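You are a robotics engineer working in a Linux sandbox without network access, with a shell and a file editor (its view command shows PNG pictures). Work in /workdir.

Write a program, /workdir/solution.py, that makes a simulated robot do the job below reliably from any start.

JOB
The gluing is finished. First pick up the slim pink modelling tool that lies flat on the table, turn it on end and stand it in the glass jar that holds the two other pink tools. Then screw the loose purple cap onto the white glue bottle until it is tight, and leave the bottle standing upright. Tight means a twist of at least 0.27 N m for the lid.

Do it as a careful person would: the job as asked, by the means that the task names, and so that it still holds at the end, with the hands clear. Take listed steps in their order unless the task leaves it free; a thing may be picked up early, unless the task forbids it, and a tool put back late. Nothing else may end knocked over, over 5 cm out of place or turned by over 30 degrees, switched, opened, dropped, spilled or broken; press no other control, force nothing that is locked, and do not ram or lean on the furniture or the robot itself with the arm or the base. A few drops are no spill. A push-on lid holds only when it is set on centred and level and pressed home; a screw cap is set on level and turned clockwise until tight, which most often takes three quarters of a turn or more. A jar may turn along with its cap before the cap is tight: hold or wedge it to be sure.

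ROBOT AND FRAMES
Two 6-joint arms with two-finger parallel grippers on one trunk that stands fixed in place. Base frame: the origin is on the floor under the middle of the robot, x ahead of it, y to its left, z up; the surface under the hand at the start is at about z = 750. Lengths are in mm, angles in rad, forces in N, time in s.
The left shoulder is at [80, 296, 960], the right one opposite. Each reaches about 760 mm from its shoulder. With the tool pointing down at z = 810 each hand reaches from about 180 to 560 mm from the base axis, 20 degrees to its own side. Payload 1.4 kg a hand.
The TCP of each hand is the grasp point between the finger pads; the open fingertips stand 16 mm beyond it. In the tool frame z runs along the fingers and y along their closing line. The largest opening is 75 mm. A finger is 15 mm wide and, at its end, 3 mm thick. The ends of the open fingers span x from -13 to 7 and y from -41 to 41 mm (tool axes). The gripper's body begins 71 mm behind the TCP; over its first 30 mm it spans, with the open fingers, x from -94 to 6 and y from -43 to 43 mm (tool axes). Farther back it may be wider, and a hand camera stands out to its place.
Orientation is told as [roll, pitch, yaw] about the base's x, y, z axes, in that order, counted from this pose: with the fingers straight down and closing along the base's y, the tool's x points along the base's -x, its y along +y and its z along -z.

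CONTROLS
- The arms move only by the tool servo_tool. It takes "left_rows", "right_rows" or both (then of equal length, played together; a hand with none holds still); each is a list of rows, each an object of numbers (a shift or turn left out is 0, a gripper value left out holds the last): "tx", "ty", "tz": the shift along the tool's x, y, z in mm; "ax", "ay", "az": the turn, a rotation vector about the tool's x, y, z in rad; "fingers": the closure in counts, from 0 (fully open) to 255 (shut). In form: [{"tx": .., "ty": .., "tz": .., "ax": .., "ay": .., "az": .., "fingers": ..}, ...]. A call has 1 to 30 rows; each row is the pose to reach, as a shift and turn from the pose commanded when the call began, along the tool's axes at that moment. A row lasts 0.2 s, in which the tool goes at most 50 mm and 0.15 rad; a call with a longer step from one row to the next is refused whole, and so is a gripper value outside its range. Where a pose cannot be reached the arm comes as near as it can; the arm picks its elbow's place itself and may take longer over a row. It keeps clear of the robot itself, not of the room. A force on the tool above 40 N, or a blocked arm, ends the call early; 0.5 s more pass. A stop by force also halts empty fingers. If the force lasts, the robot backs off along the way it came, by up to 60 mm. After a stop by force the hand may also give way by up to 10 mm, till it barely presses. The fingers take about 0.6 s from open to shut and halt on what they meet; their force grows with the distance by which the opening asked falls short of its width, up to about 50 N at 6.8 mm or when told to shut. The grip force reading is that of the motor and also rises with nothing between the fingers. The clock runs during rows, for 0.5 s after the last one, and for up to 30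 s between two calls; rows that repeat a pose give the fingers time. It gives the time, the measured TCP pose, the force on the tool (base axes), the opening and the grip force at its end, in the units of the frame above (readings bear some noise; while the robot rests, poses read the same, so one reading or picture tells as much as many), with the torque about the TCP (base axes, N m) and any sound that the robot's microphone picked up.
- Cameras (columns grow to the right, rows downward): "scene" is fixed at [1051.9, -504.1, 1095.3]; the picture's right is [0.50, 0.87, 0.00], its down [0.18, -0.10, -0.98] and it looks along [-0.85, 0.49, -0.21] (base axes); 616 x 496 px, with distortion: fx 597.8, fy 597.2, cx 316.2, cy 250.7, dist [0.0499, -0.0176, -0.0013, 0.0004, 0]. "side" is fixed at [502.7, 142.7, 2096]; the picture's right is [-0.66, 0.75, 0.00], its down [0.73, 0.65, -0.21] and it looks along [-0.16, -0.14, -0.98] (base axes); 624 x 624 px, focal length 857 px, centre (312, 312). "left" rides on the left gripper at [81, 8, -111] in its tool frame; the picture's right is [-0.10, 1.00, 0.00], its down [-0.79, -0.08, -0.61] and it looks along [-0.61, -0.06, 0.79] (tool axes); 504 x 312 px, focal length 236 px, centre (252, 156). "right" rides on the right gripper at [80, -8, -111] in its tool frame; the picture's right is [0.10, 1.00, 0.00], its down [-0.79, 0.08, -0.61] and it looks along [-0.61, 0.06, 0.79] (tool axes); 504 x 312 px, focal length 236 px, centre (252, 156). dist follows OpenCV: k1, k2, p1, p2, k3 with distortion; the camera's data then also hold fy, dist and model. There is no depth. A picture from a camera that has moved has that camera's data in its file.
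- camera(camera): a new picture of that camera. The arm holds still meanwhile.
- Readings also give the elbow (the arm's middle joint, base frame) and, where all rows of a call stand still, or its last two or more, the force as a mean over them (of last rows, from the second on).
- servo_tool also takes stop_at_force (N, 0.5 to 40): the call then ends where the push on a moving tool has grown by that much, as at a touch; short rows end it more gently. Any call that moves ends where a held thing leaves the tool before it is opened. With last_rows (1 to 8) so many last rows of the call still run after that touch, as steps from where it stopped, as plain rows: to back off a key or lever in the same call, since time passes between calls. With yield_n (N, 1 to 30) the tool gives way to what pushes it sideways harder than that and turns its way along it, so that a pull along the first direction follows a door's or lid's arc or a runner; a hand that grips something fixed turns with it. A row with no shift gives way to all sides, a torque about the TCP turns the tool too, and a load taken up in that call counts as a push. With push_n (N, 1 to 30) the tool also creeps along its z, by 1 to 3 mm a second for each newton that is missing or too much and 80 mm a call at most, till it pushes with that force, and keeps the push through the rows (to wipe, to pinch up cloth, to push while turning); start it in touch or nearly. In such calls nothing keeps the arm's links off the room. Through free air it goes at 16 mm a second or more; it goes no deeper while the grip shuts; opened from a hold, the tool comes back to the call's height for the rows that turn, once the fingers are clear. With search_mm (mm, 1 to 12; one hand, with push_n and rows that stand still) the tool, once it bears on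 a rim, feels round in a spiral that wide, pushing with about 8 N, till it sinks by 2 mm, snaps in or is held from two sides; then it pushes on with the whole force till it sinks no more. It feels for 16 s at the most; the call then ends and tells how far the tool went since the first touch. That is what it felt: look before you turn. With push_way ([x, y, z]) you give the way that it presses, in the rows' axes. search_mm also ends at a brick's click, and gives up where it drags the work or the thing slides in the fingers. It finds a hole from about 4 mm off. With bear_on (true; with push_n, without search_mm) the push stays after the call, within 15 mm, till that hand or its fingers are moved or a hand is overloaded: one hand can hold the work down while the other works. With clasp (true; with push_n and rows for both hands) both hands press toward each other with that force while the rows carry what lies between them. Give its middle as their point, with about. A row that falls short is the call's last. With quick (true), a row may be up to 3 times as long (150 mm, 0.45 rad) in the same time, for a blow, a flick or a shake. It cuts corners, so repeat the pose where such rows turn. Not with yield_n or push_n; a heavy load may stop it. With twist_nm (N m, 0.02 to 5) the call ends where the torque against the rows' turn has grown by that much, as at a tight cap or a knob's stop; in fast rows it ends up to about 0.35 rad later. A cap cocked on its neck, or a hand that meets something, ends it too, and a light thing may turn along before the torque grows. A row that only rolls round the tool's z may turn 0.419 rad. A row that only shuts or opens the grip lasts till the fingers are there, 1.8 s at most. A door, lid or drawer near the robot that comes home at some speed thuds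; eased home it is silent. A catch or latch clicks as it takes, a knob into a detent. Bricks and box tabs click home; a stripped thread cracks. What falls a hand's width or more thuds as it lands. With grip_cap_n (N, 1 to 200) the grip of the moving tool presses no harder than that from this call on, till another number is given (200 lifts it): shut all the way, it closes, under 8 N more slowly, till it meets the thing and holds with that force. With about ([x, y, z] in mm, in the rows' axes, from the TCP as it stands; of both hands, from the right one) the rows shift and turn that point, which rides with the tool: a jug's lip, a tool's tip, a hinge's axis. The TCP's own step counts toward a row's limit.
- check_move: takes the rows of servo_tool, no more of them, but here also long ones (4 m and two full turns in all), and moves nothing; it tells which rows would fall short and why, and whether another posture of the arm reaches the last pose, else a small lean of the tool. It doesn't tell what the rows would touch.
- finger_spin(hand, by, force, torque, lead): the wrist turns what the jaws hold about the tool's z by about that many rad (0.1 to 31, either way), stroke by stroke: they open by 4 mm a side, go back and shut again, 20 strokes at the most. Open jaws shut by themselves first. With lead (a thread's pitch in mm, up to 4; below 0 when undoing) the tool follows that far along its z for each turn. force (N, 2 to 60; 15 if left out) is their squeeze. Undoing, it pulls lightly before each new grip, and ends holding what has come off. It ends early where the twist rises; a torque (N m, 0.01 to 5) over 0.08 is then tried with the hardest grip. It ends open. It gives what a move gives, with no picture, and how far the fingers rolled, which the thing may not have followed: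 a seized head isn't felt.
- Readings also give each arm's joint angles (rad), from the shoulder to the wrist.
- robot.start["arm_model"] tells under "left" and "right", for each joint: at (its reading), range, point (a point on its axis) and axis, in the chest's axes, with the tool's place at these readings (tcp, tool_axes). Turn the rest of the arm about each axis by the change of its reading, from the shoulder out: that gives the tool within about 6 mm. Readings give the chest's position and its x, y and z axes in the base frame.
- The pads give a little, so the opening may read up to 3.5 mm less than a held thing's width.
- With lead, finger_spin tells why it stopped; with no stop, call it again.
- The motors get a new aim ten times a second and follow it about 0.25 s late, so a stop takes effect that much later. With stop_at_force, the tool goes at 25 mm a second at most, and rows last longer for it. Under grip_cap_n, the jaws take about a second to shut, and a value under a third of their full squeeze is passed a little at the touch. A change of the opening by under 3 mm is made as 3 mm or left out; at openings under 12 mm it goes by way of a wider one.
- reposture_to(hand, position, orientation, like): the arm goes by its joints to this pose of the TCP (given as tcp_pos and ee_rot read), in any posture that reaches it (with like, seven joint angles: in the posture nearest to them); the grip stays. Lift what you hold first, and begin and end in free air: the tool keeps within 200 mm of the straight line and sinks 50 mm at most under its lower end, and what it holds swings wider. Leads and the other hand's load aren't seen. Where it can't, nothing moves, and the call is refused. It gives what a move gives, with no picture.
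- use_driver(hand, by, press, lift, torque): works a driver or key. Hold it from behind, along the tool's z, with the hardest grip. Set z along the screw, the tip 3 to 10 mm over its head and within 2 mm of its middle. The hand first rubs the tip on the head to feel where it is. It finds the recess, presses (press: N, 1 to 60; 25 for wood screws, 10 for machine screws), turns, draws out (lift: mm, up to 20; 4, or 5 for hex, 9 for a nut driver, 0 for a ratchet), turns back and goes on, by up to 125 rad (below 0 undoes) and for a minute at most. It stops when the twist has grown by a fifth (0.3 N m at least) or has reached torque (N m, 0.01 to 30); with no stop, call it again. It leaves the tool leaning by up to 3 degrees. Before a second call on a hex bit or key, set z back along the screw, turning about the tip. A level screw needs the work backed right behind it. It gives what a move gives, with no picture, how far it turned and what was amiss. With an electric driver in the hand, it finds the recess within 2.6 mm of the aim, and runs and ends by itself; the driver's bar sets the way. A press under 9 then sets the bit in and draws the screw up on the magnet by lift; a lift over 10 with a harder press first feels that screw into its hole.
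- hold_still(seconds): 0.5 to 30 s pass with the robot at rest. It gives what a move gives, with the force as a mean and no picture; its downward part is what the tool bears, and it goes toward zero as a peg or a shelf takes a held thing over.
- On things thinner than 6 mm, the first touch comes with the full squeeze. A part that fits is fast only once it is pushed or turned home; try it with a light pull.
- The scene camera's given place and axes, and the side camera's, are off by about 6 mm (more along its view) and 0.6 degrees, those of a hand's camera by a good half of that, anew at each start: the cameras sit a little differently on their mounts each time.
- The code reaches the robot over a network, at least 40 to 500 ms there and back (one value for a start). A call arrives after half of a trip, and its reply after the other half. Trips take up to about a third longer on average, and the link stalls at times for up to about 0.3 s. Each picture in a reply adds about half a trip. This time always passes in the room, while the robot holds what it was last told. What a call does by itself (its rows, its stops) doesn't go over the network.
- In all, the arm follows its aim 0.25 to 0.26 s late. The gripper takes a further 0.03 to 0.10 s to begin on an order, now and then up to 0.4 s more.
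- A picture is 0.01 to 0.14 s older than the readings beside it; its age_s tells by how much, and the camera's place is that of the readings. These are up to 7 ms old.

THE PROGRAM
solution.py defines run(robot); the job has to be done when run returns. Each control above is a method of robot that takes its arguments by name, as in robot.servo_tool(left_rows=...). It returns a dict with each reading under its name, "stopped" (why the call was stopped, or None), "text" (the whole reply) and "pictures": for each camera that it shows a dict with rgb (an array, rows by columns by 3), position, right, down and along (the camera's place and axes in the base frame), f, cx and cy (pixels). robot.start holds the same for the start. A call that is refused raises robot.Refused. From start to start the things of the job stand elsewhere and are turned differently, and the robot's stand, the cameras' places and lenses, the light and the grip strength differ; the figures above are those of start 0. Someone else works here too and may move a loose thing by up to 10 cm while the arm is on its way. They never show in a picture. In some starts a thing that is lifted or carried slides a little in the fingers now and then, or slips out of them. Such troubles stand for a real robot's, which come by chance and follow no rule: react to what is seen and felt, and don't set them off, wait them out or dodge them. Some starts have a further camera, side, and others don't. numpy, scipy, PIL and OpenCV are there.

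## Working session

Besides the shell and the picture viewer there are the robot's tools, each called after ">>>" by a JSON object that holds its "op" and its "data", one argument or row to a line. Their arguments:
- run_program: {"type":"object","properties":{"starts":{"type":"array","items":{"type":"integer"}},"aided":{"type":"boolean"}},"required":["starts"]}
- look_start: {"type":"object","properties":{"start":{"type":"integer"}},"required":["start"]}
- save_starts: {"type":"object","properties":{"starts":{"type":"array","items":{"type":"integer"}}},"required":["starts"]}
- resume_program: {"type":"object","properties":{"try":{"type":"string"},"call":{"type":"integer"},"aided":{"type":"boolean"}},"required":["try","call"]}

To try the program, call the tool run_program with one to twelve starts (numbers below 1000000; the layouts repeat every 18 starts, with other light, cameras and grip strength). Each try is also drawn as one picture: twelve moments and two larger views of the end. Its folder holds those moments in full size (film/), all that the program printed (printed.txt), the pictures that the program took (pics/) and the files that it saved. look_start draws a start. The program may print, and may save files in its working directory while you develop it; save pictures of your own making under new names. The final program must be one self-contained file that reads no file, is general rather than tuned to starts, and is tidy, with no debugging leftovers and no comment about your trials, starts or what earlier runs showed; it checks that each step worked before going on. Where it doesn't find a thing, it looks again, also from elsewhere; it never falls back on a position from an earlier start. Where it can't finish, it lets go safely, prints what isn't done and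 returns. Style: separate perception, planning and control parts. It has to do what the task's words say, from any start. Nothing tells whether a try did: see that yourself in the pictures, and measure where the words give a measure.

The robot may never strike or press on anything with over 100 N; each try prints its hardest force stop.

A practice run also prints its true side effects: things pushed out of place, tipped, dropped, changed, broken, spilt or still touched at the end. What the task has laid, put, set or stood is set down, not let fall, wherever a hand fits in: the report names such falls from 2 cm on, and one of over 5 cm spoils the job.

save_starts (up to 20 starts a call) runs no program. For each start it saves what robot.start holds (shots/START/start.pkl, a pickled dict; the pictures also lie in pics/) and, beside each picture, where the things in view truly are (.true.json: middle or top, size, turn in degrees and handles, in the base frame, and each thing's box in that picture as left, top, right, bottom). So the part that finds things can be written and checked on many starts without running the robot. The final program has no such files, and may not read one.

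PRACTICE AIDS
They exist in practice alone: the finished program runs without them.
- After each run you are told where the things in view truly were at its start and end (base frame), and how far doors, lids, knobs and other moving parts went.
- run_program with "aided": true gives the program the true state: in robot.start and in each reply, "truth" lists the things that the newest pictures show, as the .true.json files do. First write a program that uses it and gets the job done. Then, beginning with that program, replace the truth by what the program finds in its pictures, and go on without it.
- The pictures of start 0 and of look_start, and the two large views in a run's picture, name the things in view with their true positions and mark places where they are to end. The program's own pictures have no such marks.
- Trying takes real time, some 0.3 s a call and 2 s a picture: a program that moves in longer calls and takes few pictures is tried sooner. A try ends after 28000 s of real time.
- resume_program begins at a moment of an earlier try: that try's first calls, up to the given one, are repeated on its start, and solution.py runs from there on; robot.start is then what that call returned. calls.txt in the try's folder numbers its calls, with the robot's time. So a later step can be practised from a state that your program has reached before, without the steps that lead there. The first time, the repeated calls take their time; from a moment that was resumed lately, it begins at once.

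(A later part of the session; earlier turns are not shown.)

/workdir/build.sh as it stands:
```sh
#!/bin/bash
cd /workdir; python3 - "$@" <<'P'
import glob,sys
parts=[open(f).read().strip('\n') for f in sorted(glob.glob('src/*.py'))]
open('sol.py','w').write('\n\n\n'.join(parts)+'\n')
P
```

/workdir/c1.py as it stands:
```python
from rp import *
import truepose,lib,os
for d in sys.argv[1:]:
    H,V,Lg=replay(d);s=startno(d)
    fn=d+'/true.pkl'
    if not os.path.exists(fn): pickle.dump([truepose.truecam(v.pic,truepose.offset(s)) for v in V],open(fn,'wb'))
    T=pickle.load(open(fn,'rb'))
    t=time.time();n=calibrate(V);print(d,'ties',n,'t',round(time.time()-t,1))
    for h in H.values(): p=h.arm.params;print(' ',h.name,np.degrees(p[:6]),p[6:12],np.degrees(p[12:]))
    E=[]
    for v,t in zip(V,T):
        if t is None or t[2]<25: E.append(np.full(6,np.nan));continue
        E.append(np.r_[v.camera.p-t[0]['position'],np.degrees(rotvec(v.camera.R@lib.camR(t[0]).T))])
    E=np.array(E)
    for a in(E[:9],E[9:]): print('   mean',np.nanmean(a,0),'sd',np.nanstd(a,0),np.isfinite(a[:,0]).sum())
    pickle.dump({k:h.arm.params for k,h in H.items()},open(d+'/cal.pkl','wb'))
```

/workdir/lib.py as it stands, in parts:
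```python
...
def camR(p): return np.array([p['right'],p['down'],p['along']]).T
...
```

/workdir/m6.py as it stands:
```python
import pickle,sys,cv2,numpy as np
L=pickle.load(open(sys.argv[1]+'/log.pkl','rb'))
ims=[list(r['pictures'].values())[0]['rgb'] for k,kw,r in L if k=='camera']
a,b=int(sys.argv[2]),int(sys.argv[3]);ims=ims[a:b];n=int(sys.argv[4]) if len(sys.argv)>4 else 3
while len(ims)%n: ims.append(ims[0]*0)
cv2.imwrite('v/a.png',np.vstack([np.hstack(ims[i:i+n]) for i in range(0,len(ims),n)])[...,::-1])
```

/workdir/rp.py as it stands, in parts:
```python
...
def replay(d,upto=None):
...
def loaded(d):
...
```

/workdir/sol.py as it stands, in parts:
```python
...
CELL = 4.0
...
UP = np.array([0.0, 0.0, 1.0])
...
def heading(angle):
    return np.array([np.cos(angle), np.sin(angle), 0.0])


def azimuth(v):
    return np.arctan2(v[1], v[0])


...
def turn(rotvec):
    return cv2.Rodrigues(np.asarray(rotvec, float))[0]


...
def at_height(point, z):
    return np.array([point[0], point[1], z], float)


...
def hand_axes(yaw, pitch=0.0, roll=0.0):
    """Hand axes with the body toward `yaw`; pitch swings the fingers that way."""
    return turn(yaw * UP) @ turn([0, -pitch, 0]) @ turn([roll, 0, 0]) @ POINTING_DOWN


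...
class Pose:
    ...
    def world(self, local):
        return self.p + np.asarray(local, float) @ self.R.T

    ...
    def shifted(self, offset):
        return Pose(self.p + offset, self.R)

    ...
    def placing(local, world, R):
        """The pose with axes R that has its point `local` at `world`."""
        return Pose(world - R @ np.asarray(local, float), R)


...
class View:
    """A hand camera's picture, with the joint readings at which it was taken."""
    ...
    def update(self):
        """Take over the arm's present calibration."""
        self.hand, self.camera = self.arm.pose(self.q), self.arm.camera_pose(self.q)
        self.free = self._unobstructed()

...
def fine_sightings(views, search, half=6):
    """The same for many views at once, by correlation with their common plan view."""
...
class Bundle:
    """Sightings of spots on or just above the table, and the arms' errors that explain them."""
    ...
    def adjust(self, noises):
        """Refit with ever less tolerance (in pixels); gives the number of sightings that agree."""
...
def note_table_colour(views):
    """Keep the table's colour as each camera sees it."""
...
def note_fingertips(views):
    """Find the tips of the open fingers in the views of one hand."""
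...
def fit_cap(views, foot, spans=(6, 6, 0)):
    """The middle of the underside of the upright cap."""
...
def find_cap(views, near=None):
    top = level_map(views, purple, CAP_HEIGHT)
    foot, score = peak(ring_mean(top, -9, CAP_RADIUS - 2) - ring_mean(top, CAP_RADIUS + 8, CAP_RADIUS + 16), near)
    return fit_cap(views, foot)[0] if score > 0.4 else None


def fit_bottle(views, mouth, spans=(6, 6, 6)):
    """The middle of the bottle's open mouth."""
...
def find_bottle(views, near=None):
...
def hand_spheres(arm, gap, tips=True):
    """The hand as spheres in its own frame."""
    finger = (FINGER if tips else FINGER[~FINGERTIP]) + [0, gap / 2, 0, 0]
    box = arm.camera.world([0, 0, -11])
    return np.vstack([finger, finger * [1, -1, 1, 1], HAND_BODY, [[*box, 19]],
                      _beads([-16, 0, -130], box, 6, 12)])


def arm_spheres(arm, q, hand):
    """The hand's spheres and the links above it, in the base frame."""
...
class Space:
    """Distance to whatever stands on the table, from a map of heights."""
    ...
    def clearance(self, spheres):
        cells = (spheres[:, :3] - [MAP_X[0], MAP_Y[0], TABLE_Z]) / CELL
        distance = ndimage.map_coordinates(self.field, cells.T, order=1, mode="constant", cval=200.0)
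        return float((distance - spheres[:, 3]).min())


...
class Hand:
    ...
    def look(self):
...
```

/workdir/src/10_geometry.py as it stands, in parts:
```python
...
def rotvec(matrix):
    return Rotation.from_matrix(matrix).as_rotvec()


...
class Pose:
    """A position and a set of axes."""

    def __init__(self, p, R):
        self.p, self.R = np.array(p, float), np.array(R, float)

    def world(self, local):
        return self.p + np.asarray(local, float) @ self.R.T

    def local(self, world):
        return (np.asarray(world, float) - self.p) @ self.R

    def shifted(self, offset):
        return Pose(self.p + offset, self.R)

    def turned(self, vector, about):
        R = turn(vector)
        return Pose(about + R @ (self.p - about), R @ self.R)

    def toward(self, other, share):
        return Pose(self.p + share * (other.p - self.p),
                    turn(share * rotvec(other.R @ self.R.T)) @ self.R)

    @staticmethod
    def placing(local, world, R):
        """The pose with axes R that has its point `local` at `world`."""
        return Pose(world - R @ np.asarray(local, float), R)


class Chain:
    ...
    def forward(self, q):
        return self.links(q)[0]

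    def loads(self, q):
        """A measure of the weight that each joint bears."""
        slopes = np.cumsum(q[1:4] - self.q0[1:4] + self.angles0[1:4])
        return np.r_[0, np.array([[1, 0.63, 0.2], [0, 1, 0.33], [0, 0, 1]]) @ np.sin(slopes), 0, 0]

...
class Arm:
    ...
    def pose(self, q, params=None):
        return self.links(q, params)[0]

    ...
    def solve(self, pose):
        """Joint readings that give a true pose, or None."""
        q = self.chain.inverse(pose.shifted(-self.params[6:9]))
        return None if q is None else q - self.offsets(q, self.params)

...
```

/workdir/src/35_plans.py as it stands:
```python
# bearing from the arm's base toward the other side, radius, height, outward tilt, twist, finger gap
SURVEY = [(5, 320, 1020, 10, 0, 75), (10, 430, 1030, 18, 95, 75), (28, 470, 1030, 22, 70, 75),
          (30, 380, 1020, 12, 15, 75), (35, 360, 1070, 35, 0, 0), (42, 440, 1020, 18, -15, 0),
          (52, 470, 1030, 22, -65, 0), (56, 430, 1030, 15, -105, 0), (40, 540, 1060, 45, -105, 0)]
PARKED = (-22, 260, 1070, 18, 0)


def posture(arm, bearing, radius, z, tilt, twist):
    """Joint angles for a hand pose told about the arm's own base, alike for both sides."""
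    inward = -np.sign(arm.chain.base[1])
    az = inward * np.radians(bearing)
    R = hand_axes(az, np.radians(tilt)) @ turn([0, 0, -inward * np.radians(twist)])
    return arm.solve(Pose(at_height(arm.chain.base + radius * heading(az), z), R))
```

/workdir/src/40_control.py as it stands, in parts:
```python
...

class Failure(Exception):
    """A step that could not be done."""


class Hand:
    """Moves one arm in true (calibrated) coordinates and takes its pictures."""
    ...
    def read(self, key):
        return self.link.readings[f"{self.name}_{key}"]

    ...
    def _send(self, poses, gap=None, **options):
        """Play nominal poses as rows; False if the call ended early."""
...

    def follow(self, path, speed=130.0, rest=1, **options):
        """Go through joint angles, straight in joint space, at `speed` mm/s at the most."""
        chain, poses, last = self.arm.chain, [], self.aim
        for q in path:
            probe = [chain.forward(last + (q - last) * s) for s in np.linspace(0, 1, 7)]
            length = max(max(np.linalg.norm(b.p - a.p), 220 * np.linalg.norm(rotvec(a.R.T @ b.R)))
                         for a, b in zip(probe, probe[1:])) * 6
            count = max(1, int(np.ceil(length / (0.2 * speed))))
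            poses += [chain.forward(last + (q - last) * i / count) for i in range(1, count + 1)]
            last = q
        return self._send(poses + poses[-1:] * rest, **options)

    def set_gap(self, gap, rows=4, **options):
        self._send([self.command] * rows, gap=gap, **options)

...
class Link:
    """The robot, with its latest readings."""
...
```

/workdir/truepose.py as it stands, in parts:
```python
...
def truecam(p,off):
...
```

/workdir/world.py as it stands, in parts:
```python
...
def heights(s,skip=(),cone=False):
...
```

```bash
cd /workdir && cat t2.py | head -40; python3 - <<'E'
s=open('src/40_control.py').read()
a=s.index('    def follow(');b=s.index('    def set_gap(')
s=s[:a]+'''    def follow(self, path, speed=140.0, rest=1, **options):
        """Go through joint angles at up to `speed` mm/s, leading each joint by its friction."""
        chain, q = self.arm.chain, self.q
        corners = np.array([q, *path])
        marks = np.r_[0, np.cumsum([chain.travel(a, b) + 1e-6 for a, b in zip(corners, corners[1:])])]
        count = int(marks[-1] / (0.2 * speed)) + (4 if marks[-1] > 12 else 1)
        pace = np.minimum(np.minimum(np.arange(count) + 1.0, 0.7 * np.arange(count, 0, -1) - 0.3), 2.5)
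        lead, poses = self.aim - q, []
        load = lead - lead.clip(-FRICTION, FRICTION)
        for gone in np.cumsum(pace) / pace.sum() * marks[-1]:
            previous, q = q, np.array([np.interp(gone, marks, joint) for joint in corners.T])
            bias = load * np.exp(-gone / 150)
            lead = (lead + 3 * (q - previous)).clip(bias - FRICTION, bias + FRICTION)
            poses.append(chain.forward(q + lead))
        return self._send(poses + poses[-1:] * rest, **options)

    def line(self, target, speed=60.0, **options):
        """Go straight to a pose."""
        path = straight(self.arm, self.pose, target)
        if path is None:
            raise Failure(f"the {self.name} arm does not reach a pose")
        return self.follow(path, speed, **options)

    def settle(self, target, within=1.0):
        """Work off what the soft joints leave of the way to a pose."""
        q = self.arm.solve(target)
        for _ in range(6):
            if self.arm.chain.travel(self.q, q) < 2.5 * within and np.linalg.norm(self.pose.p - target.p) < within:
                break
            self.follow([q], 40)

'''+s[b:]
s=s.replace('''class Failure(Exception):''','''FRICTION = np.array([3, 10, 7, 5, 3, 5]) / 1000      # how far each joint trails its aim, in rad


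class Failure(Exception):''')
open('src/40_control.py','w').write(s)
s=open('src/10_geometry.py').read()
s=s.replace('''    def loads(self, q):''','''    def travel(self, a, b):
        """The length in mm of a move in joint space, with turns counted at a lever of 220 mm."""
        poses = [self.forward(q) for q in np.linspace(a, b, 2 + int(abs(a - b).max() / 0.3))]
        return (len(poses) - 1) * max(max(np.linalg.norm(v.p - u.p), 220 * np.linalg.norm(rotvec(u.R.T @ v.R)))
                                      for u, v in zip(poses, poses[1:]))

    def loads(self, q):''')
open('src/10_geometry.py','w').write(s)
s=open('src/35_plans.py').read()
s+='''

def straight(arm, a, b, step=10.0):
    """Joint angles along a straight move, or None if it leaves the arm's range."""
    length = max(np.linalg.norm(b.p - a.p), 150 * np.linalg.norm(rotvec(a.R.T @ b.R)))
    path = [arm.solve(a.toward(b, share)) for share in np.linspace(0, 1, 2 + int(length / step))[1:]]
    return path if min(map(arm.slack, path)) > 0 else None
'''
open('src/35_plans.py','w').write(s)
E
./build.sh
cat > dev.py <<'E'
import pickle,sys,time
sys.path.insert(0,'/workdir')
LOG=[]
class Rec:
    def __init__(s,robot,start=None):
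        s.r=robot;s.start=start or robot.start;s.Refused=robot.Refused
        if not LOG: LOG.append(('start',None,s.start))
    def __getattr__(s,k):
        def f(**kw):
            r=getattr(s.r,k)(**kw);LOG.append((k,kw,r));return r
        return f
def save(): pickle.dump(LOG,open('log.pkl','wb'))
np.set_printoptions(precision=2,suppress=True,linewidth=170)
def resume(robot,d,n,cal):
    """rebuild hands and views from the first n calls of run d"""
    import rp
    H0,V0,Lg=rp.replay('/workdir/runs/'+d,n+1);LOG.extend(Lg[:n+1])
    link=Link(Rec(robot,Lg[0][2]));link.readings.update(H0['left'].link.readings);H={k:Hand(link,k) for k in H0};C=pickle.load(open('/workdir/runs/'+cal+'/cal.pkl','rb'))
    for k,h in H.items(): h.command=Pose(H0[k].command.p,H0[k].command.R);h.arm.camera=H0[k].arm.camera;h.arm.params=C[k]
    V=[View(v.pic,H[v.arm.name].arm,v.q,v.gap) for v in V0];note_table_colour(V[:18])
    return link,H['left'],H['right'],V
def st(h,tag=''):
    r=h.link.readings;p=h.pose
    print(len(LOG)-1,tag,'p',p.p.round(1),'z',p.R[:,2].round(3),'roll %.2f'%h.q[5],'F',h.read('wrist_force'),'T',h.read('torque'),'gap',h.gap,h.read('finger_force'),r['stopped'] or '')
def tru(names=('glue bottle','lid')):
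    for k,kw,r in LOG[::-1]:
        if k=='camera':
            for t in r.get('truth',[]):
                if t['name'] in names and (t['name']!='lid' or t['centre'][1]>-60): print('   ',{a:b for a,b in t.items() if a not in('size','foot_top_z')})
            return
E
python3 c1.py runs/006_start* | grep -v mean; tail -5 runs/006_start0/calls.txt | cut -c1-200
```

```text
from world import *
np.set_printoptions(precision=2,suppress=True,linewidth=170)
rad=np.radians
def best(arm,sp,cands,gap,n=3,minslack=.06):
    out=[];hs=hand_spheres(arm,gap)
    for key,poses in cands:
        qs=[arm.solve(p) for p in poses];sl=min(arm.slack(q) for q in qs)
        if sl<minslack: continue
        c=min(sp.clearance(arm_spheres(arm,q,hs)) for q in qs)
        c=min(c,(poses[0].world(hs[hs[:,2]<-30,:3])[:,2]-hs[hs[:,2]<-30,3]).min()-750)
        out.append((round(c),key,round(sl,2)))
    return sorted(out,reverse=True)[:n]
for s in (0,1,5,6,10,11,13,15,16):
    off,b=layout(s);A=arms(s);sp=Space(heights(s));print('== layout',s,off[:2],(b-off)[:2])
    cap=np.array([420,110,753.])+off
    for lean in (0,-10,-20):
        c=[((y,lean),[Pose.placing([-1,0,15],cap+UP*dz,hand_axes(rad(y),rad(lean))) for dz in(0,30,70,120)]) for y in range(-180,180,5)]
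        print(' cap L',best(A['left'],sp,c,44,2),end='')
    print()
    c=[((y,l),[Pose.placing([-1,0,15],cap+UP*dz,hand_axes(rad(y),rad(l))) for dz in(0,30,70,120)]) for y in range(-180,180,10) for l in(0,15,30,45)]
    print(' cap R',best(A['right'],sp,c,44,2))
    sp2=Space(heights(s,['bottle']))
    c=[((y,t,z),[Pose.placing([-4,0,zz],at_height(b,z+dz)-heading(rad(y))*back,hand_axes(rad(y),rad(90-t))) for dz,back in((0,0),(25,8),(60,20),(110,40))]) for y in range(40,130,5) for t in(5,15,25) for z in(825,840,855) for zz in (4,)]
    print(' hold',best(A['right'],sp2,c,68))
    u=heading(rad(78));g=np.array([501,-53,751.])+off-41*u
    c=[((dy,l,r),[Pose.placing([-1,0,16],g+UP*dz,hand_axes(rad(-102+dy),rad(-l),rad(r))) for dz in(0,30,60)]) for dy in(-10,0,10) for l in(-10,0,10,20) for r in(-20,-10,0,10,20)]
    print(' tool direct',best(A['right'],sp,c,24,4,.03))
runs/006_start0 ties 1461 t 7.1
  left [ 0.223 -1.276 -1.178  3.131 -0.045  1.768] [  1.501  -1.926 -10.132  -1.209  -0.622  -6.595] [-0.345  0.319  0.236  0.701  0.501  0.132]
  right [-0.283 -2.137 -1.051  6.461  0.06   2.362] [ 14.499   1.926 -11.277  -1.974   0.885   1.935] [0.195 0.172 0.545 0.925 0.873 0.301]
runs/006_start1 ties 1399 t 6.8
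  left [ 0.193 -0.464 -1.728  1.098  0.249  0.857] [ 3.306 -2.526 -2.562  0.548 -0.318  2.147] [-0.317 -0.429 -0.244  0.504  1.005  0.117]
  right [-0.188 -0.236 -2.067  4.257 -0.075 -2.578] [12.694  2.526 -6.876  1.499 -3.125 -3.624] [-0.019 -0.577 -0.007  0.55   0.767  0.525]
runs/006_start10 ties 1516 t 6.9
  left [-0.212 -1.341 -1.778  3.909 -2.518  2.457] [ 11.324  -0.665 -11.444  -4.016  -0.267   1.024] [-0.004  0.086  0.154  0.909  0.924  0.11 ]
  right [ 0.047 -1.97  -1.293  2.425  0.401  2.149] [ 4.676  0.665 -7.977 -6.021  1.12   1.301] [-0.148 -0.103  0.464  1.084  1.236  0.276]
runs/006_start15 ties 1369 t 6.6
  left [ 0.243 -2.621 -0.127 -1.35   0.552  2.678] [ 5.275 -4.462 -5.073  0.197 -1.339  1.499] [-0.322  0.048 -0.62   1.198  0.886  0.025]
  right [ 0.032 -1.891 -0.646  0.641  1.242  3.389] [10.725  4.462 -7.406  0.194 -1.348 -2.427] [-0.143  0.226  0.343  0.894  0.895  0.34 ]
runs/006_start24 ties 1355 t 7.2
  left [ 0.174 -1.749 -1.448  2.79   0.041  4.351] [ 7.765 -0.21  -8.438  1.551 -3.005  2.645] [-0.1    0.094  0.222  0.904  1.142 -0.014]
  right [ 0.143 -0.547 -1.36   2.906  0.171 -0.954] [ 8.235  0.21  -0.804  1.243 -2.922  3.017] [ 0.262  0.156 -0.128  0.55   0.919  0.635]
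runs/006_start5 ties 1267 t 7.1
  left [-0.25  -1.75  -0.777  0.864 -1.508 -2.945] [11.184 -2.97  -3.524 -1.397  0.365 -0.828] [-0.074  0.082  0.172  0.993  0.961  0.207]
  right [ 0.004 -1.218 -1.243 -0.352 -0.471  0.889] [ 4.816  2.97  -2.328 -3.755 -2.281  1.47 ] [ 0.178 -0.244  0.22   0.926  1.024  0.213]
36 54.4 s servo_tool
37 54.5 s camera
38 57.0 s servo_tool
39 57.1 s camera
40 62.4 s servo_tool
```

```bash
cd /workdir && cat >> dev.py <<'E'
def truespace(s,shift,skip=()):
    import world
    H=world.heights(s,skip);return Space(ndimage.shift(H,np.array(shift[:2])/CELL,order=0,cval=750))
E
cat > e5.py <<'E'
rad=np.radians
def run(robot):
  try:
    link,L,R,V=resume(robot,'006_start0',40,'006_start0')
    cap=find_cap(V);mouth=find_bottle(V);sp=truespace(0,cap-[420,110,750]);print(cap,mouth)
    hs=hand_spheres(L.arm,48);out=[]
    for y in range(-180,180,5):
        ps=[Pose.placing([-1,0,16],cap+UP*(3+dz),hand_axes(rad(y))) for dz in(0,30,70,120,170)];qs=[L.arm.solve(p) for p in ps]
        if min(map(L.arm.slack,qs))<.03: continue
        out.append((min(sp.clearance(arm_spheres(L.arm,q,hs)) for q in qs),y))
    print(sorted(out)[::-1][:6]);y=rad(max(out)[1]);Rg=hand_axes(y)
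    G=lambda dz,c=None:Pose.placing([-1,0,16],(cap if c is None else c)+UP*(3+dz),Rg)
    b=L.arm.chain.base;hi=Pose(at_height(cap,1010),turn(-.3*heading(azimuth(cap-b)+np.pi/2))@Rg)
    L.follow([L.arm.solve(hi),L.arm.solve(G(170))],gap=48);st(L,'hover');print(L.pose.p-G(170).p)
    for dz in(170,90,40):
        L.line(G(dz));print('line',L.pose.p-G(dz).p);n=len(LOG);L.settle(G(dz));print('settle',len(LOG)-n,L.pose.p-G(dz).p)
        v=L.look();c,qq=fit_cap([v],cap);print('cap',c,qq)
    cap=c;L.line(G(0),30);st(L,'down');L.settle(G(0));print(L.pose.p-G(0).p);L.look()
    L.set_gap(0,rows=7,grip_cap_n=20);st(L,'grip');L.look()
    L.line(G(175));st(L,'up');L.look();tru()
  finally: save()
E
cat sol.py dev.py e5.py > solution.py
```

```text
(no output)
```

>>> {"op": "resume_program", "data": {
  "try": "006_start0",
  "call": 40,
  "aided": true
}}

```text
start 0: the program ran to its end; ended at 92 s after 19 calls; force stops 0; side effects: glue/cap is still touched; picture: runs/007_start0/film.png
truly, at the start (base frame, mm): spoon modelling tool middle [501.0, -53.0, 754.0], turned 78.0 degrees; tool jar top [540.0, 61.0, 756.0], turned 111.0 degrees; glue bottle middle [460.0, 236.0, 826.0], turned 96.0 degrees; paint brush middle [341.0, 194.0, 837.0], turned 90.0 degrees; paint brush middle [334.0, 150.0, 838.0], turned 91.0 degrees; paint brush middle [376.0, 165.0, 837.0], turned 90.0 degrees; brush cup middle [350.0, 170.0, 795.0], turned 90.0 degrees; banding wheel plate middle [385.0, 335.0, 800.0], turned to -0.0 degrees (shut 0.0, open 360.0); banding wheel middle [385.0, 335.0, 770.0], turned 90.0 degrees; clear plastic bag middle [402.0, -232.0, 770.0]; white clay ball middle [397.0, -256.0, 772.0]; lid middle [420.0, 110.0, 759.0],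 turned 90.0 degrees; lid middle [545.0, -210.0, 969.0], turned 130.0 degrees; blue paint pot lid middle [522.0, 312.0, 779.0], turned 90.0 degrees; yellow paint pot lid middle [535.0, 200.0, 779.0], turned 90.0 degrees; blue paint pot middle [522.0, 312.0, 765.0], turned 90.0 degrees
truly, at the end (base frame, mm): spoon modelling tool middle [501.0, -53.0, 754.0], turned 78.0 degrees; tool jar top [540.0, 61.0, 756.0], turned 111.0 degrees; glue bottle middle [460.0, 236.0, 826.0], turned 96.0 degrees; lid middle [421.0, 104.0, 936.0], turned 90.0 degrees; paint brush middle [376.0, 165.0, 837.0], turned 90.0 degrees; paint brush middle [334.0, 150.0, 838.0], turned 91.0 degrees; paint brush middle [341.0, 194.0, 837.0], turned 90.0 degrees; ball modelling tool middle [537.0, 66.0, 825.0], turned 116.0 degrees; cone modelling tool middle [547.0, 73.0, 826.0], turned 129.0 degrees; brush cup middle [350.0, 170.0, 795.0], turned 90.0 degrees; glass tool jar middle [540.0, 61.0, 809.0], turned 111.0 degrees; yellow paint pot lid middle [535.0, 200.0, 779.0], turned 90.0 degrees; short white cord middle [417.0, -5.0, 751.0]; white cord middle [405.0, -17.0, 751.0]; small paint pot lid middle [454.0, -29.0, 760.0], turned 90.0 degrees; yellow paint pot middle [535.0, 200.0, 765.0], turned 90.0 degrees
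truly, parts that move: banding wheel plate turns from 0 (shut) to 360 (open) degrees: -0 at the start, -0 to -0 on the way, -0 at the end; resin lamp drawer slides from 0 (shut) to 100 (open) mm: 0 at the start, 0 to 0 on the way, 0 at the end; pink booklet cover turns from 0 (shut) to 178 (open) degrees: -0 at the start, -0 to -0 on the way, -0 at the end
[407.12 107.12 750.  ] [447.68 231.88 904.2 ]
[(15.077159881591797, -85), (11.390327453613281, -80), (10.256189346313477, -90), (6.6251935958862305, -75), (6.07396125793457, -95), (3.8087425231933594, -105)]
41 hover p [407.1 110.1 940.5] z [-0.001  0.001 -1.   ] roll -0.93 F [-4.8, 3.1, -1.4] T [0.03, -0.04, 0.02] gap 46.7 0.0 
[0.067 2.003 1.494]
line [-0.191 -0.259 -0.001]
settle 0 [-0.191 -0.259 -0.001]
cap [408.5  105.12 750.  ] 0.8067464902997017
line [-0.093 -0.339  0.013]
settle 0 [-0.093 -0.339  0.013]
cap [410.82 105.3  750.  ] 0.701755665242672
line [ 0.014 -0.196 -0.133]
settle 0 [ 0.014 -0.196 -0.133]
cap [412.08 105.24 750.  ] 0.5885814279317856
48 down p [411.  107.9 769. ] z [-0.     0.001 -1.   ] roll -0.93 F [-1.4, 0.0, 1.3] T [0.0, 0.05, 0.04] gap 46.7 0.1 
[-1.157  2.049 -0.274]
56 grip p [410.3 109.7 768.8] z [-0.004  0.006 -1.   ] roll -0.93 F [0.2, -0.5, 0.6] T [0.0, 0.0, 0.01] gap 29.0 19.7 
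58 up p [411.4 104.8 945.8] z [ 0.001 -0.002 -1.   ] roll -0.93 F [-3.0, 3.3, -1.7] T [-0.02, -0.01, -0.03] gap 29.0 19.0 
    {'name': 'glue bottle', 'centre': [460.0, 236.0, 826.0], 'yaw': 96.0, 'tilt': 0}
    {'name': 'lid', 'centre': [421.0, 104.0, 936.0], 'yaw': 90.0, 'tilt': 1}
```

```bash
cd /workdir && cat runs/007_start0/calls.txt | tail -22 | tr '\n' ';'; python3 m6.py runs/007_start0 18 24
```

```text
38 57.0 s servo_tool;39 57.1 s camera;40 62.4 s servo_tool;41 68.5 s servo_tool;42 69.6 s servo_tool;43 69.7 s camera;44 72.6 s servo_tool;45 72.7 s camera;46 75.2 s servo_tool;47 75.3 s camera;48 78.2 s servo_tool;49 79.2 s servo_tool;50 80.2 s servo_tool;51 81.2 s servo_tool;52 82.3 s servo_tool;53 83.3 s servo_tool;54 84.3 s servo_tool;55 84.4 s camera;56 87.5 s servo_tool;57 87.6 s camera;58 92.1 s servo_tool;59 92.2 s camera;
```

View /workdir/v/a.png

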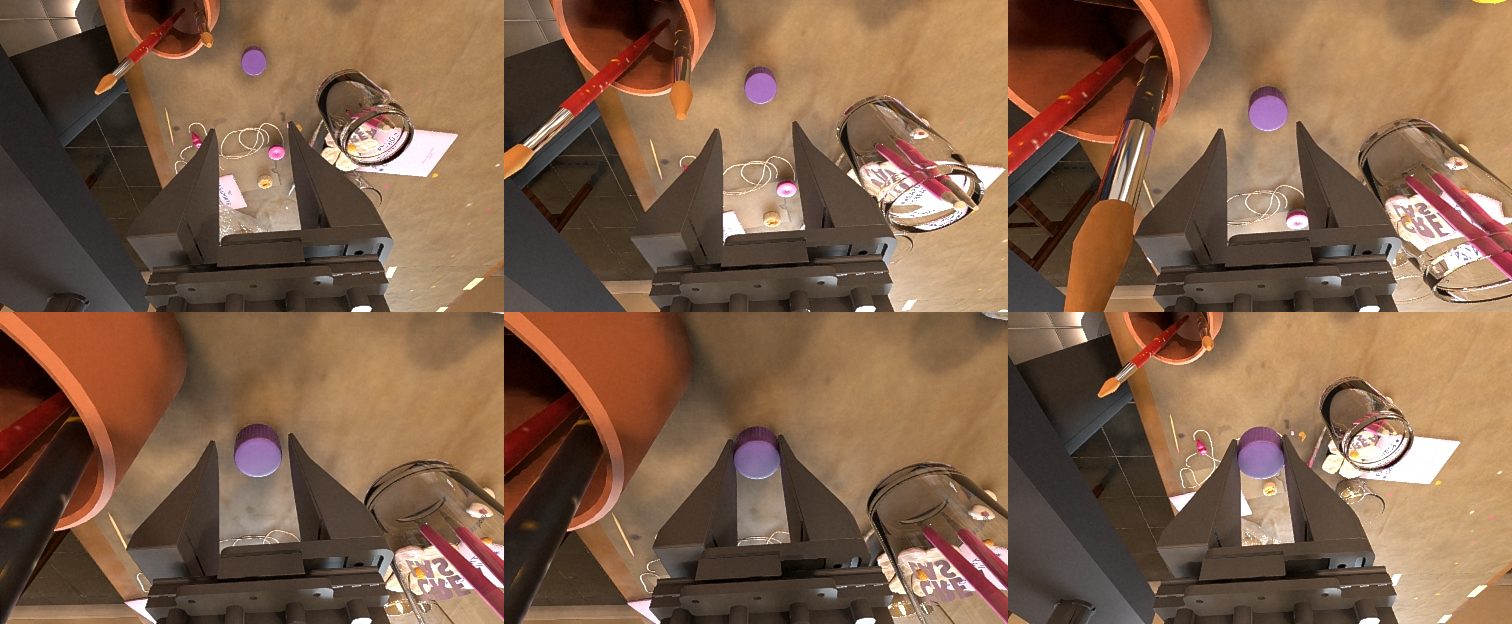

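```bash
cd /workdir && cat > c9.py <<'E'
from rp import *
import shutil,truepose,lib
shutil.copy('runs/006_start0/cal.pkl','runs/007_start0/')
H,V,Lg,tr=loaded('runs/007_start0')
for h in H.values(): note_fingertips([v for v in V if v.arm is h.arm and v.gap>73])
def rep():
    cap=find_cap(V[:18]);print(cap,find_bottle(V[:18])-[460,236,903]+[420,110,750]-cap)
    for v in V[18:22]: print('  ',fit_cap([v],cap,(8,8,0)))
    p=H['left'].arm.params;print(np.degrees(p[:6]),p[6:12],np.degrees(p[12:]))
    v=V[-1];c,q=fit_cap([v],v.hand.world([0,0,18]),(6,6,0));print('inhand',v.hand.local(c),q,c)
rep()
for v in V[18:]:
    t=truepose.truecam(v.pic,(0,0))
    if t: print(t[2],v.camera.p-t[0]['position'],np.degrees(rotvec(v.camera.R@lib.camR(t[0]).T)),t[3][:3])
for s in(7,4,4):
    S=fine_sightings(V,s);print(np.bincount(S[:,1].astype(int)),Bundle(V,S).adjust((1,.5,.3,.3)))
rep()
E
python3 c9.py
```

```text
[407.12 107.12 750.  ] [ 0.56 -1.24  1.2 ]
   (array([408.48, 105.12, 750.  ]), 0.8065301179885864)
   (array([410.693, 105.28 , 750.   ]), 0.7025007456541061)
   (array([412.213, 105.28 , 750.   ]), 0.5877891927957534)
   (array([413.36 , 104.613, 750.   ]), 0.4439311772584915)
[ 0.223 -1.276 -1.178  3.131 -0.045  1.768] [  1.501  -1.926 -10.132  -1.209  -0.622  -6.595] [-0.345  0.319  0.236  0.701  0.501  0.132]
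inhand [-3.421  0.329 18.009] 0.4117343127727509 [411.321  99.915 927.982]
71 [-9.067 -2.27  -2.49 ] [-0.369  0.488 -0.138] [0.789 0.941 0.736]
32 [-6.9   -5.254  0.387] [ 0.297  0.618 -0.064] [1.003 0.523 0.871]
18 [-3.707 -4.109 -1.237] [-0.113  1.233 -0.173] [0.812 0.623 0.483]
51 [-10.037  -2.013  -2.318] [-0.325  0.449 -0.12 ] [0.866 0.749 0.635]
[107  85 122 132  92 136 190 192 100  96  70 116 161  74 165 148 165  96  68  43  23  14  17  66] 1591
[ 85  66 110 112  80 119 175 185  90  86  66 107 147  67 151 137 155  78  70  42  22  14  16  57] 1562
[ 83  63 102 110  79 123 169 181  86  91  65 109 150  71 145 134 146  82  61  41  23  10  11  54] 1521
[407.8  107.42 750.  ] [ 0.76 -0.8   1.74]
   (array([407.8  , 106.353, 750.   ]), 0.807086445391178)
   (array([408.467, 107.42 , 750.   ]), 0.7163553535938263)
   (array([408.867, 107.82 , 750.   ]), 0.6294454783201217)
   (array([409.56, 107.18, 750.  ]), 0.5065450668334961)
[ 0.291 -1.074  0.912  1.7   -0.019  2.021] [ 1.379 -0.515 -2.594 -1.03  -0.531 -7.14 ] [-0.345  0.373  0.389  0.579 -0.139  0.11 ]
inhand [-3.383 -0.12  18.006] 0.42975208908319473 [410.715 100.736 928.849]
```

```bash
cd /workdir && cat >> c9.py <<'E'
pickle.dump({k:h.arm.params for k,h in H.items()},open('runs/007_start0/cal.pkl','wb'))
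E
python3 c9.py >/dev/null; cat > e6.py <<'E'
rad=np.radians
def run(robot):
  try:
    link,L,R,V=resume(robot,'007_start0',59,'007_start0')
    mouth=find_bottle(V[:18]);print(mouth);held=np.array([-3.4,0,18.5]);b=L.arm.chain.base;az=azimuth(mouth-b)
    G=lambda dz,y=az+1.5:Pose.placing(held,mouth+UP*dz,hand_axes(y))
    print([L.arm.solve(G(30,az+y)) for y in(-1.5,0,1.5)])
    L.follow([L.arm.solve(G(40,az-.5)),L.arm.solve(G(40))]);L.settle(G(40));st(L,'hover')
    for dz in(40,20,8):
        L.line(G(dz));L.settle(G(dz));v=L.look();m,qq=fit_bottle([v],mouth,(6,6,0));print('mouth',m,qq)
        if dz==20: mouth=m
    for dz in range(4,-22,-2):
        L.line(G(dz),20,rest=2);st(L,f'dz {dz} {(L.pose.world(held)-mouth).round(1)} {L.read("mean force")}')
        if L.pose.world(held)[2]-mouth[2]-dz>1.5: break
    L.look();tru()
  finally: save()
E
cat sol.py dev.py e6.py > solution.py
```

```text
(no output)
```

>>> {"op": "resume_program", "data": {
  "try": "007_start0",
  "call": 59,
  "aided": true
}}

```text
start 0: the program ran to its end; ended at 114 s after 17 calls; force stops 0; side effects: glue/cap is still touched; picture: runs/008_start0/film.png
truly, at the start (base frame, mm): spoon modelling tool middle [501.0, -53.0, 754.0], turned 78.0 degrees; tool jar top [540.0, 61.0, 756.0], turned 111.0 degrees; glue bottle middle [460.0, 236.0, 826.0], turned 96.0 degrees; paint brush middle [341.0, 194.0, 837.0], turned 90.0 degrees; paint brush middle [334.0, 150.0, 838.0], turned 91.0 degrees; paint brush middle [376.0, 165.0, 837.0], turned 90.0 degrees; brush cup middle [350.0, 170.0, 795.0], turned 90.0 degrees; banding wheel plate middle [385.0, 335.0, 800.0], turned to -0.0 degrees (shut 0.0, open 360.0); banding wheel middle [385.0, 335.0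, 770.0], turned 90.0 degrees; clear plastic bag middle [402.0, -232.0, 770.0]; white clay ball middle [397.0, -256.0, 772.0]; lid middle [420.0, 110.0, 759.0], turned 90.0 degrees; lid middle [545.0, -210.0, 969.0], turned 130.0 degrees; blue paint pot lid middle [522.0, 312.0, 779.0], turned 90.0 degrees; yellow paint pot lid middle [535.0, 200.0, 779.0], turned 90.0 degrees; blue paint pot middle [522.0, 312.0, 765.0], turned 90.0 degrees
truly, at the end (base frame, mm): spoon modelling tool middle [501.0, -53.0, 754.0], turned 78.0 degrees; tool jar top [540.0, 61.0, 756.0], turned 111.0 degrees; glue bottle middle [460.0, 236.0, 826.0], turned 96.0 degrees; lid middle [460.0, 237.0, 920.0], turned -109.0 degrees; paint brush middle [376.0, 165.0, 837.0], turned 90.0 degrees; paint brush middle [341.0, 194.0, 837.0], turned 90.0 degrees; yellow paint pot lid middle [535.0, 200.0, 779.0], turned 90.0 degrees; paint brush middle [334.0, 150.0, 838.0], turned 91.0 degrees; blue paint pot lid middle [522.0, 312.0, 779.0], turned 90.0 degrees; banding wheel plate middle [385.0, 335.0, 800.0], turned to -0.0 degrees (shut 0.0, open 360.0); red paint pot lid middle [562.0, 258.0, 779.0], turned 90.0 degrees; yellow paint pot middle [535.0, 200.0, 765.0], turned 90.0 degrees; brush cup middle [350.0, 170.0, 795.0], turned 90.0 degrees; blue paint pot middle [522.0, 312.0, 765.0], turned 90.0 degrees; red paint pot middle [562.0, 258.0, 765.0], turned 90.0 degrees; cone modelling tool middle [547.0, 73.0, 826.0], turned 129.0 degrees
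truly, parts that move: banding wheel plate turns from 0 (shut) to 360 (open) degrees: -0 at the start, -0 to -0 on the way, -0 at the end
[448.56 232.62 904.74]
[array([ 0.27,  0.5 ,  1.29,  1.32,  1.57, -1.43]), array([ 0.17,  0.67,  1.02,  1.41,  1.57, -0.04]), array([0.06, 0.5 , 1.29, 1.32, 1.57, 1.36])]
61 hover p [447.6 229.  963.4] z [ 0. -0. -1.] roll 1.36 F [9.3, -1.0, 1.3] T [0.02, 0.0, 0.0] gap 29.0 19.1 
mouth [449.88 231.3  904.74] 0.7230097092688084
mouth [450.26 231.42 904.74] 0.6904321039716402
mouth [450.38 232.1  904.74] 0.6064536323149999
75 dz 4 [ 1.3 -0.1  6.8] [4.78, 0.2, 1.39] p [450.6 228.  930. ] z [ 0.01 -0.   -1.  ] roll 1.36 F [5.4, -0.4, 1.2] T [-0.01, 0.03, -0.01] gap 29.0 19.0 
    {'name': 'glue bottle', 'centre': [460.0, 236.0, 826.0], 'yaw': 96.0, 'tilt': 0}
    {'name': 'lid', 'centre': [460.0, 237.0, 920.0], 'yaw': -109.0, 'tilt': 1}
```

```bash
cd /workdir && cat > e6.py <<'E'
rad=np.radians
def run(robot):
  try:
    link,L,R,V=resume(robot,'008_start0',76,'007_start0')
    mouth=np.array([450.3,231.8,904.7]);held=np.array([-3.4,0,18.5])
    for i in range(14):
        L._send([L.command.shifted(-2*UP)]*3);st(L,f'{i} {(L.pose.world(held)-mouth).round(1)} {L.read("mean force")}')
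        if i in(6,9): L.look();tru()
    L.look();tru();print(link.readings['text'])
  finally: save()
E
cat sol.py dev.py e6.py > solution.py
```

```text
(no output)
```

>>> {"op": "resume_program", "data": {
  "try": "008_start0",
  "call": 76,
  "aided": true
}}

```text
start 0: the program ran to its end; ended at 132 s after 17 calls; force stops 0; side effects: glue/cap is still touched; picture: runs/009_start0/film.png
truly, at the start (base frame, mm): spoon modelling tool middle [501.0, -53.0, 754.0], turned 78.0 degrees; tool jar top [540.0, 61.0, 756.0], turned 111.0 degrees; glue bottle middle [460.0, 236.0, 826.0], turned 96.0 degrees; paint brush middle [341.0, 194.0, 837.0], turned 90.0 degrees; paint brush middle [334.0, 150.0, 838.0], turned 91.0 degrees; paint brush middle [376.0, 165.0, 837.0], turned 90.0 degrees; brush cup middle [350.0, 170.0, 795.0], turned 90.0 degrees; banding wheel plate middle [385.0, 335.0, 800.0], turned to -0.0 degrees (shut 0.0, open 360.0); banding wheel middle [385.0, 335.0, 770.0], turned 90.0 degrees; clear plastic bag middle [402.0, -232.0, 770.0]; white clay ball middle [397.0, -256.0, 772.0]; lid middle [420.0, 110.0, 759.0], turned 90.0 degrees; lid middle [545.0, -210.0, 969.0], turned 130.0 degrees; blue paint pot lid middle [522.0, 312.0, 779.0], turned 90.0 degrees; yellow paint pot lid middle [535.0, 200.0, 779.0], turned 90.0 degrees; blue paint pot middle [522.0, 312.0, 765.0], turned 90.0 degrees
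truly, at the end (base frame, mm): spoon modelling tool middle [501.0, -53.0, 754.0], turned 78.0 degrees; tool jar top [540.0, 61.0, 756.0], turned 111.0 degrees; glue bottle middle [460.0, 236.0, 827.0], turned 96.0 degrees; lid middle [458.0, 236.0, 901.0], turned -109.0 degrees; paint brush middle [376.0, 165.0, 837.0], turned 90.0 degrees; paint brush middle [341.0, 194.0, 837.0], turned 90.0 degrees; yellow paint pot lid middle [535.0, 200.0, 779.0], turned 90.0 degrees; paint brush middle [334.0, 150.0, 838.0], turned 91.0 degrees; blue paint pot lid middle [522.0, 312.0, 779.0], turned 90.0 degrees; banding wheel plate middle [385.0, 335.0, 800.0], turned to -0.0 degrees (shut 0.0, open 360.0); red paint pot lid middle [562.0, 258.0, 779.0], turned 90.0 degrees; yellow paint pot middle [535.0, 200.0, 765.0], turned 90.0 degrees; brush cup middle [350.0, 170.0, 795.0], turned 90.0 degrees; blue paint pot middle [522.0, 312.0, 765.0], turned 90.0 degrees; red paint pot middle [562.0, 258.0, 765.0], turned 90.0 degrees; banding wheel middle [385.0, 335.0, 770.0], turned 90.0 degrees
truly, parts that move: banding wheel plate turns from 0 (shut) to 360 (open) degrees: -0 at the start, -0 to -0 on the way, -0 at the end
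 z [ 0.01  0.   -1.  ] roll 1.36 F [4.8, -0.2, 1.1] T [-0.01, 0.02, 0.0] gap 29.0 19.4 
    {'name': 'glue bottle', 'centre': [460.0, 236.0, 826.0], 'yaw': 96.0, 'tilt': 0}
    {'name': 'lid', 'centre': [459.0, 237.0, 907.0], 'yaw': -109.0, 'tilt': 1}
85 7 [ 0.3 -0.9 -8.4] [4.18, 0.01, 1.44] p [449.5 227.6 914.8] z [ 0.01 -0.   -1.  ] roll 1.36 F [4.1, 0.3, 1.0] T [0.03, 0.02, -0.03] gap 29.0 19.1 
86 8 [  0.2  -1.2 -10.3] [3.81, 0.07, 1.26] p [449.5 227.3 912.9] z [ 0.01 -0.   -1.  ] roll 1.36 F [4.0, 0.2, 1.3] T [-0.03, 0.04, -0.03] gap 29.0 19.2 
87 9 [  0.1  -1.3 -11.4] [3.78, -0.02, 1.0] p [449.3 227.2 911.8] z [ 0.01 -0.   -1.  ] roll 1.36 F [3.3, 0.6, 1.1] T [0.01, 0.03, -0.09] gap 29.0 19.3 
    {'name': 'glue bottle', 'centre': [460.0, 236.0, 826.0], 'yaw': 96.0, 'tilt': 0}
    {'name': 'lid', 'centre': [459.0, 237.0, 902.0], 'yaw': -109.0, 'tilt': 2}
89 10 [ -0.1  -0.8 -12.6] [2.79, -0.35, 1.38] p [449.2 227.7 910.6] z [ 0.01 -0.   -1.  ] roll 1.36 F [2.9, -0.2, 1.3] T [0.03, 0.08, 0.0] gap 29.0 19.4 
90 11 [ -0.1  -0.7 -12.7] [5.01, -0.21, 3.45] p [449.1 227.8 910.5] z [ 0.01 -0.   -1.  ] roll 1.36 F [3.8, 0.6, 3.6] T [0.06, 0.13, 0.01] gap 29.0 19.9 
91 12 [ -0.1  -0.8 -12.8] [3.36, -0.07, 3.58] p [449.1 227.7 910.4] z [ 0.01 -0.   -1.  ] roll 1.36 F [3.4, 0.1, 4.0] T [0.08, 0.13, -0.02] gap 29.0 18.9 
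92 13 [ -0.4  -0.7 -12.9] [5.53, -0.23, 5.29] p [448.8 227.9 910.3] z [ 0.02 -0.   -1.  ] roll 1.36 F [4.7, -0.4, 4.9] T [0.14, 0.15, -0.04] gap 29.0 19.7 
    {'name': 'glue bottle', 'centre': [460.0, 236.0, 827.0], 'yaw': 96.0, 'tilt': 1}
    {'name': 'lid', 'centre': [458.0, 236.0, 901.0], 'yaw': -109.0, 'tilt': 2}
time: 131.4
left_tcp_pos: [456.8, 230.1, 913.4]
left_ee_rot: [-0.053, -0.01, 1.295]
left_wrist_force: [4.7, -0.4, 4.9]
left_mean force: [5.53, -0.23, 5.29]
left_torque: [0.14, 0.15, -0.04]
left_finger_gap: 29.0
left_finger_force: 19.7
left_joint angles: [0.068, 0.504, 0.0, 1.454, 1.129, 1.571, 1.361]
left_elbow: [206.9, 290.2, 1191.0]
right_tcp_pos: [300.4, -400.2, 1070.3]
right_ee_rot: [0.002, -0.354, -0.384]
right_wrist_force: [1.7, 0.5, -0.5]
right_mean force: [1.04, -0.33, 0.21]
right_torque: [0.03, -0.02, 0.01]
right_finger_gap: 0.0
right_finger_force: 34.7
right_joint angles: [-0.396, -0.141, 0.0, 1.59, 1.34, 1.566, -0.012]
right_elbow: [44.1, -293.0, 1220.9]
left joints allow a turn about the tool's z of: [3.491, -0.524]
chest position: [-0.1, 0.1, 960.1]
chest axes: [[1.0, 0.0, 0.0001], [0.0, 1.0, 0.0], [-0.0001, 0.0, 1.0]]
```

```bash
cd /workdir && cat >> dev.py <<'E'
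def tr1():
    for k,kw,r in LOG[::-1]:
        if k=='camera':
            return ' '.join(f"{t['name'][:4]}{[int(x) for x in t['centre']]}y{t['yaw']:.0f}t{t.get('tilt')}" for t in r.get('truth',[]) if t['name']=='glue bottle' or (t['name']=='lid' and t['centre'][1]>-60))
E
cat > e6.py <<'E'
rad=np.radians
def run(robot):
  try:
    link,L,R,V=resume(robot,'009_start0',91,'007_start0')
    mouth=np.array([450.3,231.8,904.7]);held=np.array([-3.4,0,18.5]);y0=azimuth(L.pose.R[:,0]*-1)
    G=lambda dz,y:Pose.placing(held,mouth+UP*dz,hand_axes(y))
    for i in range(1,11):
        L.line(G(-14.5,y0-.3*i),80,rest=2);L.look();print(i,(L.pose.world(held)-mouth).round(1),'%.2f'%L.q[5],L.read("mean force"),L.read('torque')[2],L.gap,tr1())
  finally: save()
E
cat sol.py dev.py e6.py > solution.py
```

```text
(no output)
```

>>> {"op": "resume_program", "data": {
  "try": "009_start0",
  "call": 91,
  "aided": true
}}

```text
start 0: the program ran to its end; ended at 159 s after 20 calls; force stops 0; side effects: glue/cap is still touched; picture: runs/010_start0/film.png
truly, at the start (base frame, mm): spoon modelling tool middle [501.0, -53.0, 754.0], turned 78.0 degrees; tool jar top [540.0, 61.0, 756.0], turned 111.0 degrees; glue bottle middle [460.0, 236.0, 826.0], turned 96.0 degrees; paint brush middle [341.0, 194.0, 837.0], turned 90.0 degrees; paint brush middle [334.0, 150.0, 838.0], turned 91.0 degrees; paint brush middle [376.0, 165.0, 837.0], turned 90.0 degrees; brush cup middle [350.0, 170.0, 795.0], turned 90.0 degrees; banding wheel plate middle [385.0, 335.0, 800.0], turned to -0.0 degrees (shut 0.0, open 360.0); banding wheel middle [385.0, 335.0, 770.0], turned 90.0 degrees; clear plastic bag middle [402.0, -232.0, 770.0]; white clay ball middle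 [397.0, -256.0, 772.0]; lid middle [420.0, 110.0, 759.0], turned 90.0 degrees; lid middle [545.0, -210.0, 969.0], turned 130.0 degrees; blue paint pot lid middle [522.0, 312.0, 779.0], turned 90.0 degrees; yellow paint pot lid middle [535.0, 200.0, 779.0], turned 90.0 degrees; blue paint pot middle [522.0, 312.0, 765.0], turned 90.0 degrees
truly, at the end (base frame, mm): spoon modelling tool middle [501.0, -53.0, 754.0], turned 78.0 degrees; tool jar top [540.0, 61.0, 756.0], turned 111.0 degrees; glue bottle middle [459.0, 230.0, 827.0], turned -49.0 degrees; lid middle [458.0, 231.0, 900.0], turned 79.0 degrees; paint brush middle [376.0, 165.0, 837.0], turned 90.0 degrees; paint brush middle [341.0, 194.0, 837.0], turned 90.0 degrees; yellow paint pot lid middle [535.0, 200.0, 779.0], turned 90.0 degrees; blue paint pot lid middle [522.0, 312.0, 779.0], turned 90.0 degrees; banding wheel plate middle [385.0, 335.0, 800.0], turned to -0.0 degrees (shut 0.0, open 360.0); paint brush middle [334.0, 150.0, 838.0], turned 91.0 degrees; red paint pot lid middle [562.0, 258.0, 779.0], turned 90.0 degrees; yellow paint pot middle [535.0, 200.0, 765.0], turned 90.0 degrees; brush cup middle [350.0, 170.0, 795.0], turned 90.0 degrees; blue paint pot middle [522.0, 312.0, 765.0], turned 90.0 degrees; red paint pot middle [562.0, 258.0, 765.0], turned 90.0 degrees; banding wheel middle [385.0, 335.0, 770.0], turned 90.0 degrees
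truly, parts that move: banding wheel plate turns from 0 (shut) to 360 (open) degrees: -0 at the start, -0 to -0 on the way, -0 at the end
1 [ -1.7  -2.  -13. ] 1.07 [-6.67, 0.37, -0.29] 0.08 29.0 glue[459, 234, 827]y79t1 lid[458, 235, 901]y-126t1
2 [ -4.   -1.  -12.8] 0.79 [-3.75, 0.57, 0.49] 0.03 29.0 glue[455, 235, 827]y62t1 lid[456, 236, 901]y-143t1
3 [ -3.    1.4 -12.9] 0.51 [-3.2, 1.27, 1.16] 0.06 29.0 glue[457, 239, 827]y44t0 lid[457, 239, 901]y-161t0
4 [ -1.2  -0.2 -13.1] 0.24 [-7.54, 1.12, -0.37] 0.04 29.0 glue[459, 236, 827]y28t0 lid[459, 237, 901]y-177t0
5 [  1.1   0.7 -12.9] -0.04 [-1.4, 1.02, 1.84] 0.04 29.0 glue[461, 237, 827]y10t0 lid[461, 237, 901]y165t0
6 [  0.8  -1.5 -12.5] -0.31 [2.93, -0.53, 1.44] 0.09 29.0 glue[461, 234, 827]y-5t0 lid[460, 234, 901]y148t0
7 [ -1.5  -1.7 -12.5] -0.58 [2.67, -1.13, 1.79] 0.05 29.0 glue[458, 233, 827]y-21t0 lid[458, 233, 900]y131t0
8 [ -0.7  -1.7 -12.6] -0.86 [2.99, -1.21, 2.17] 0.07 29.0 glue[459, 233, 827]y-35t0 lid[459, 233, 901]y114t0
9 [ -0.6  -2.5 -12.5] -1.14 [6.63, -2.27, 3.22] 0.11 29.0 glue[459, 231, 827]y-43t1 lid[458, 231, 900]y96t1
10 [ -0.5  -2.2 -12.7] -1.43 [4.94, -1.82, 2.7] 0.09 29.0 glue[459, 230, 827]y-49t1 lid[458, 231, 900]y79t1
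```

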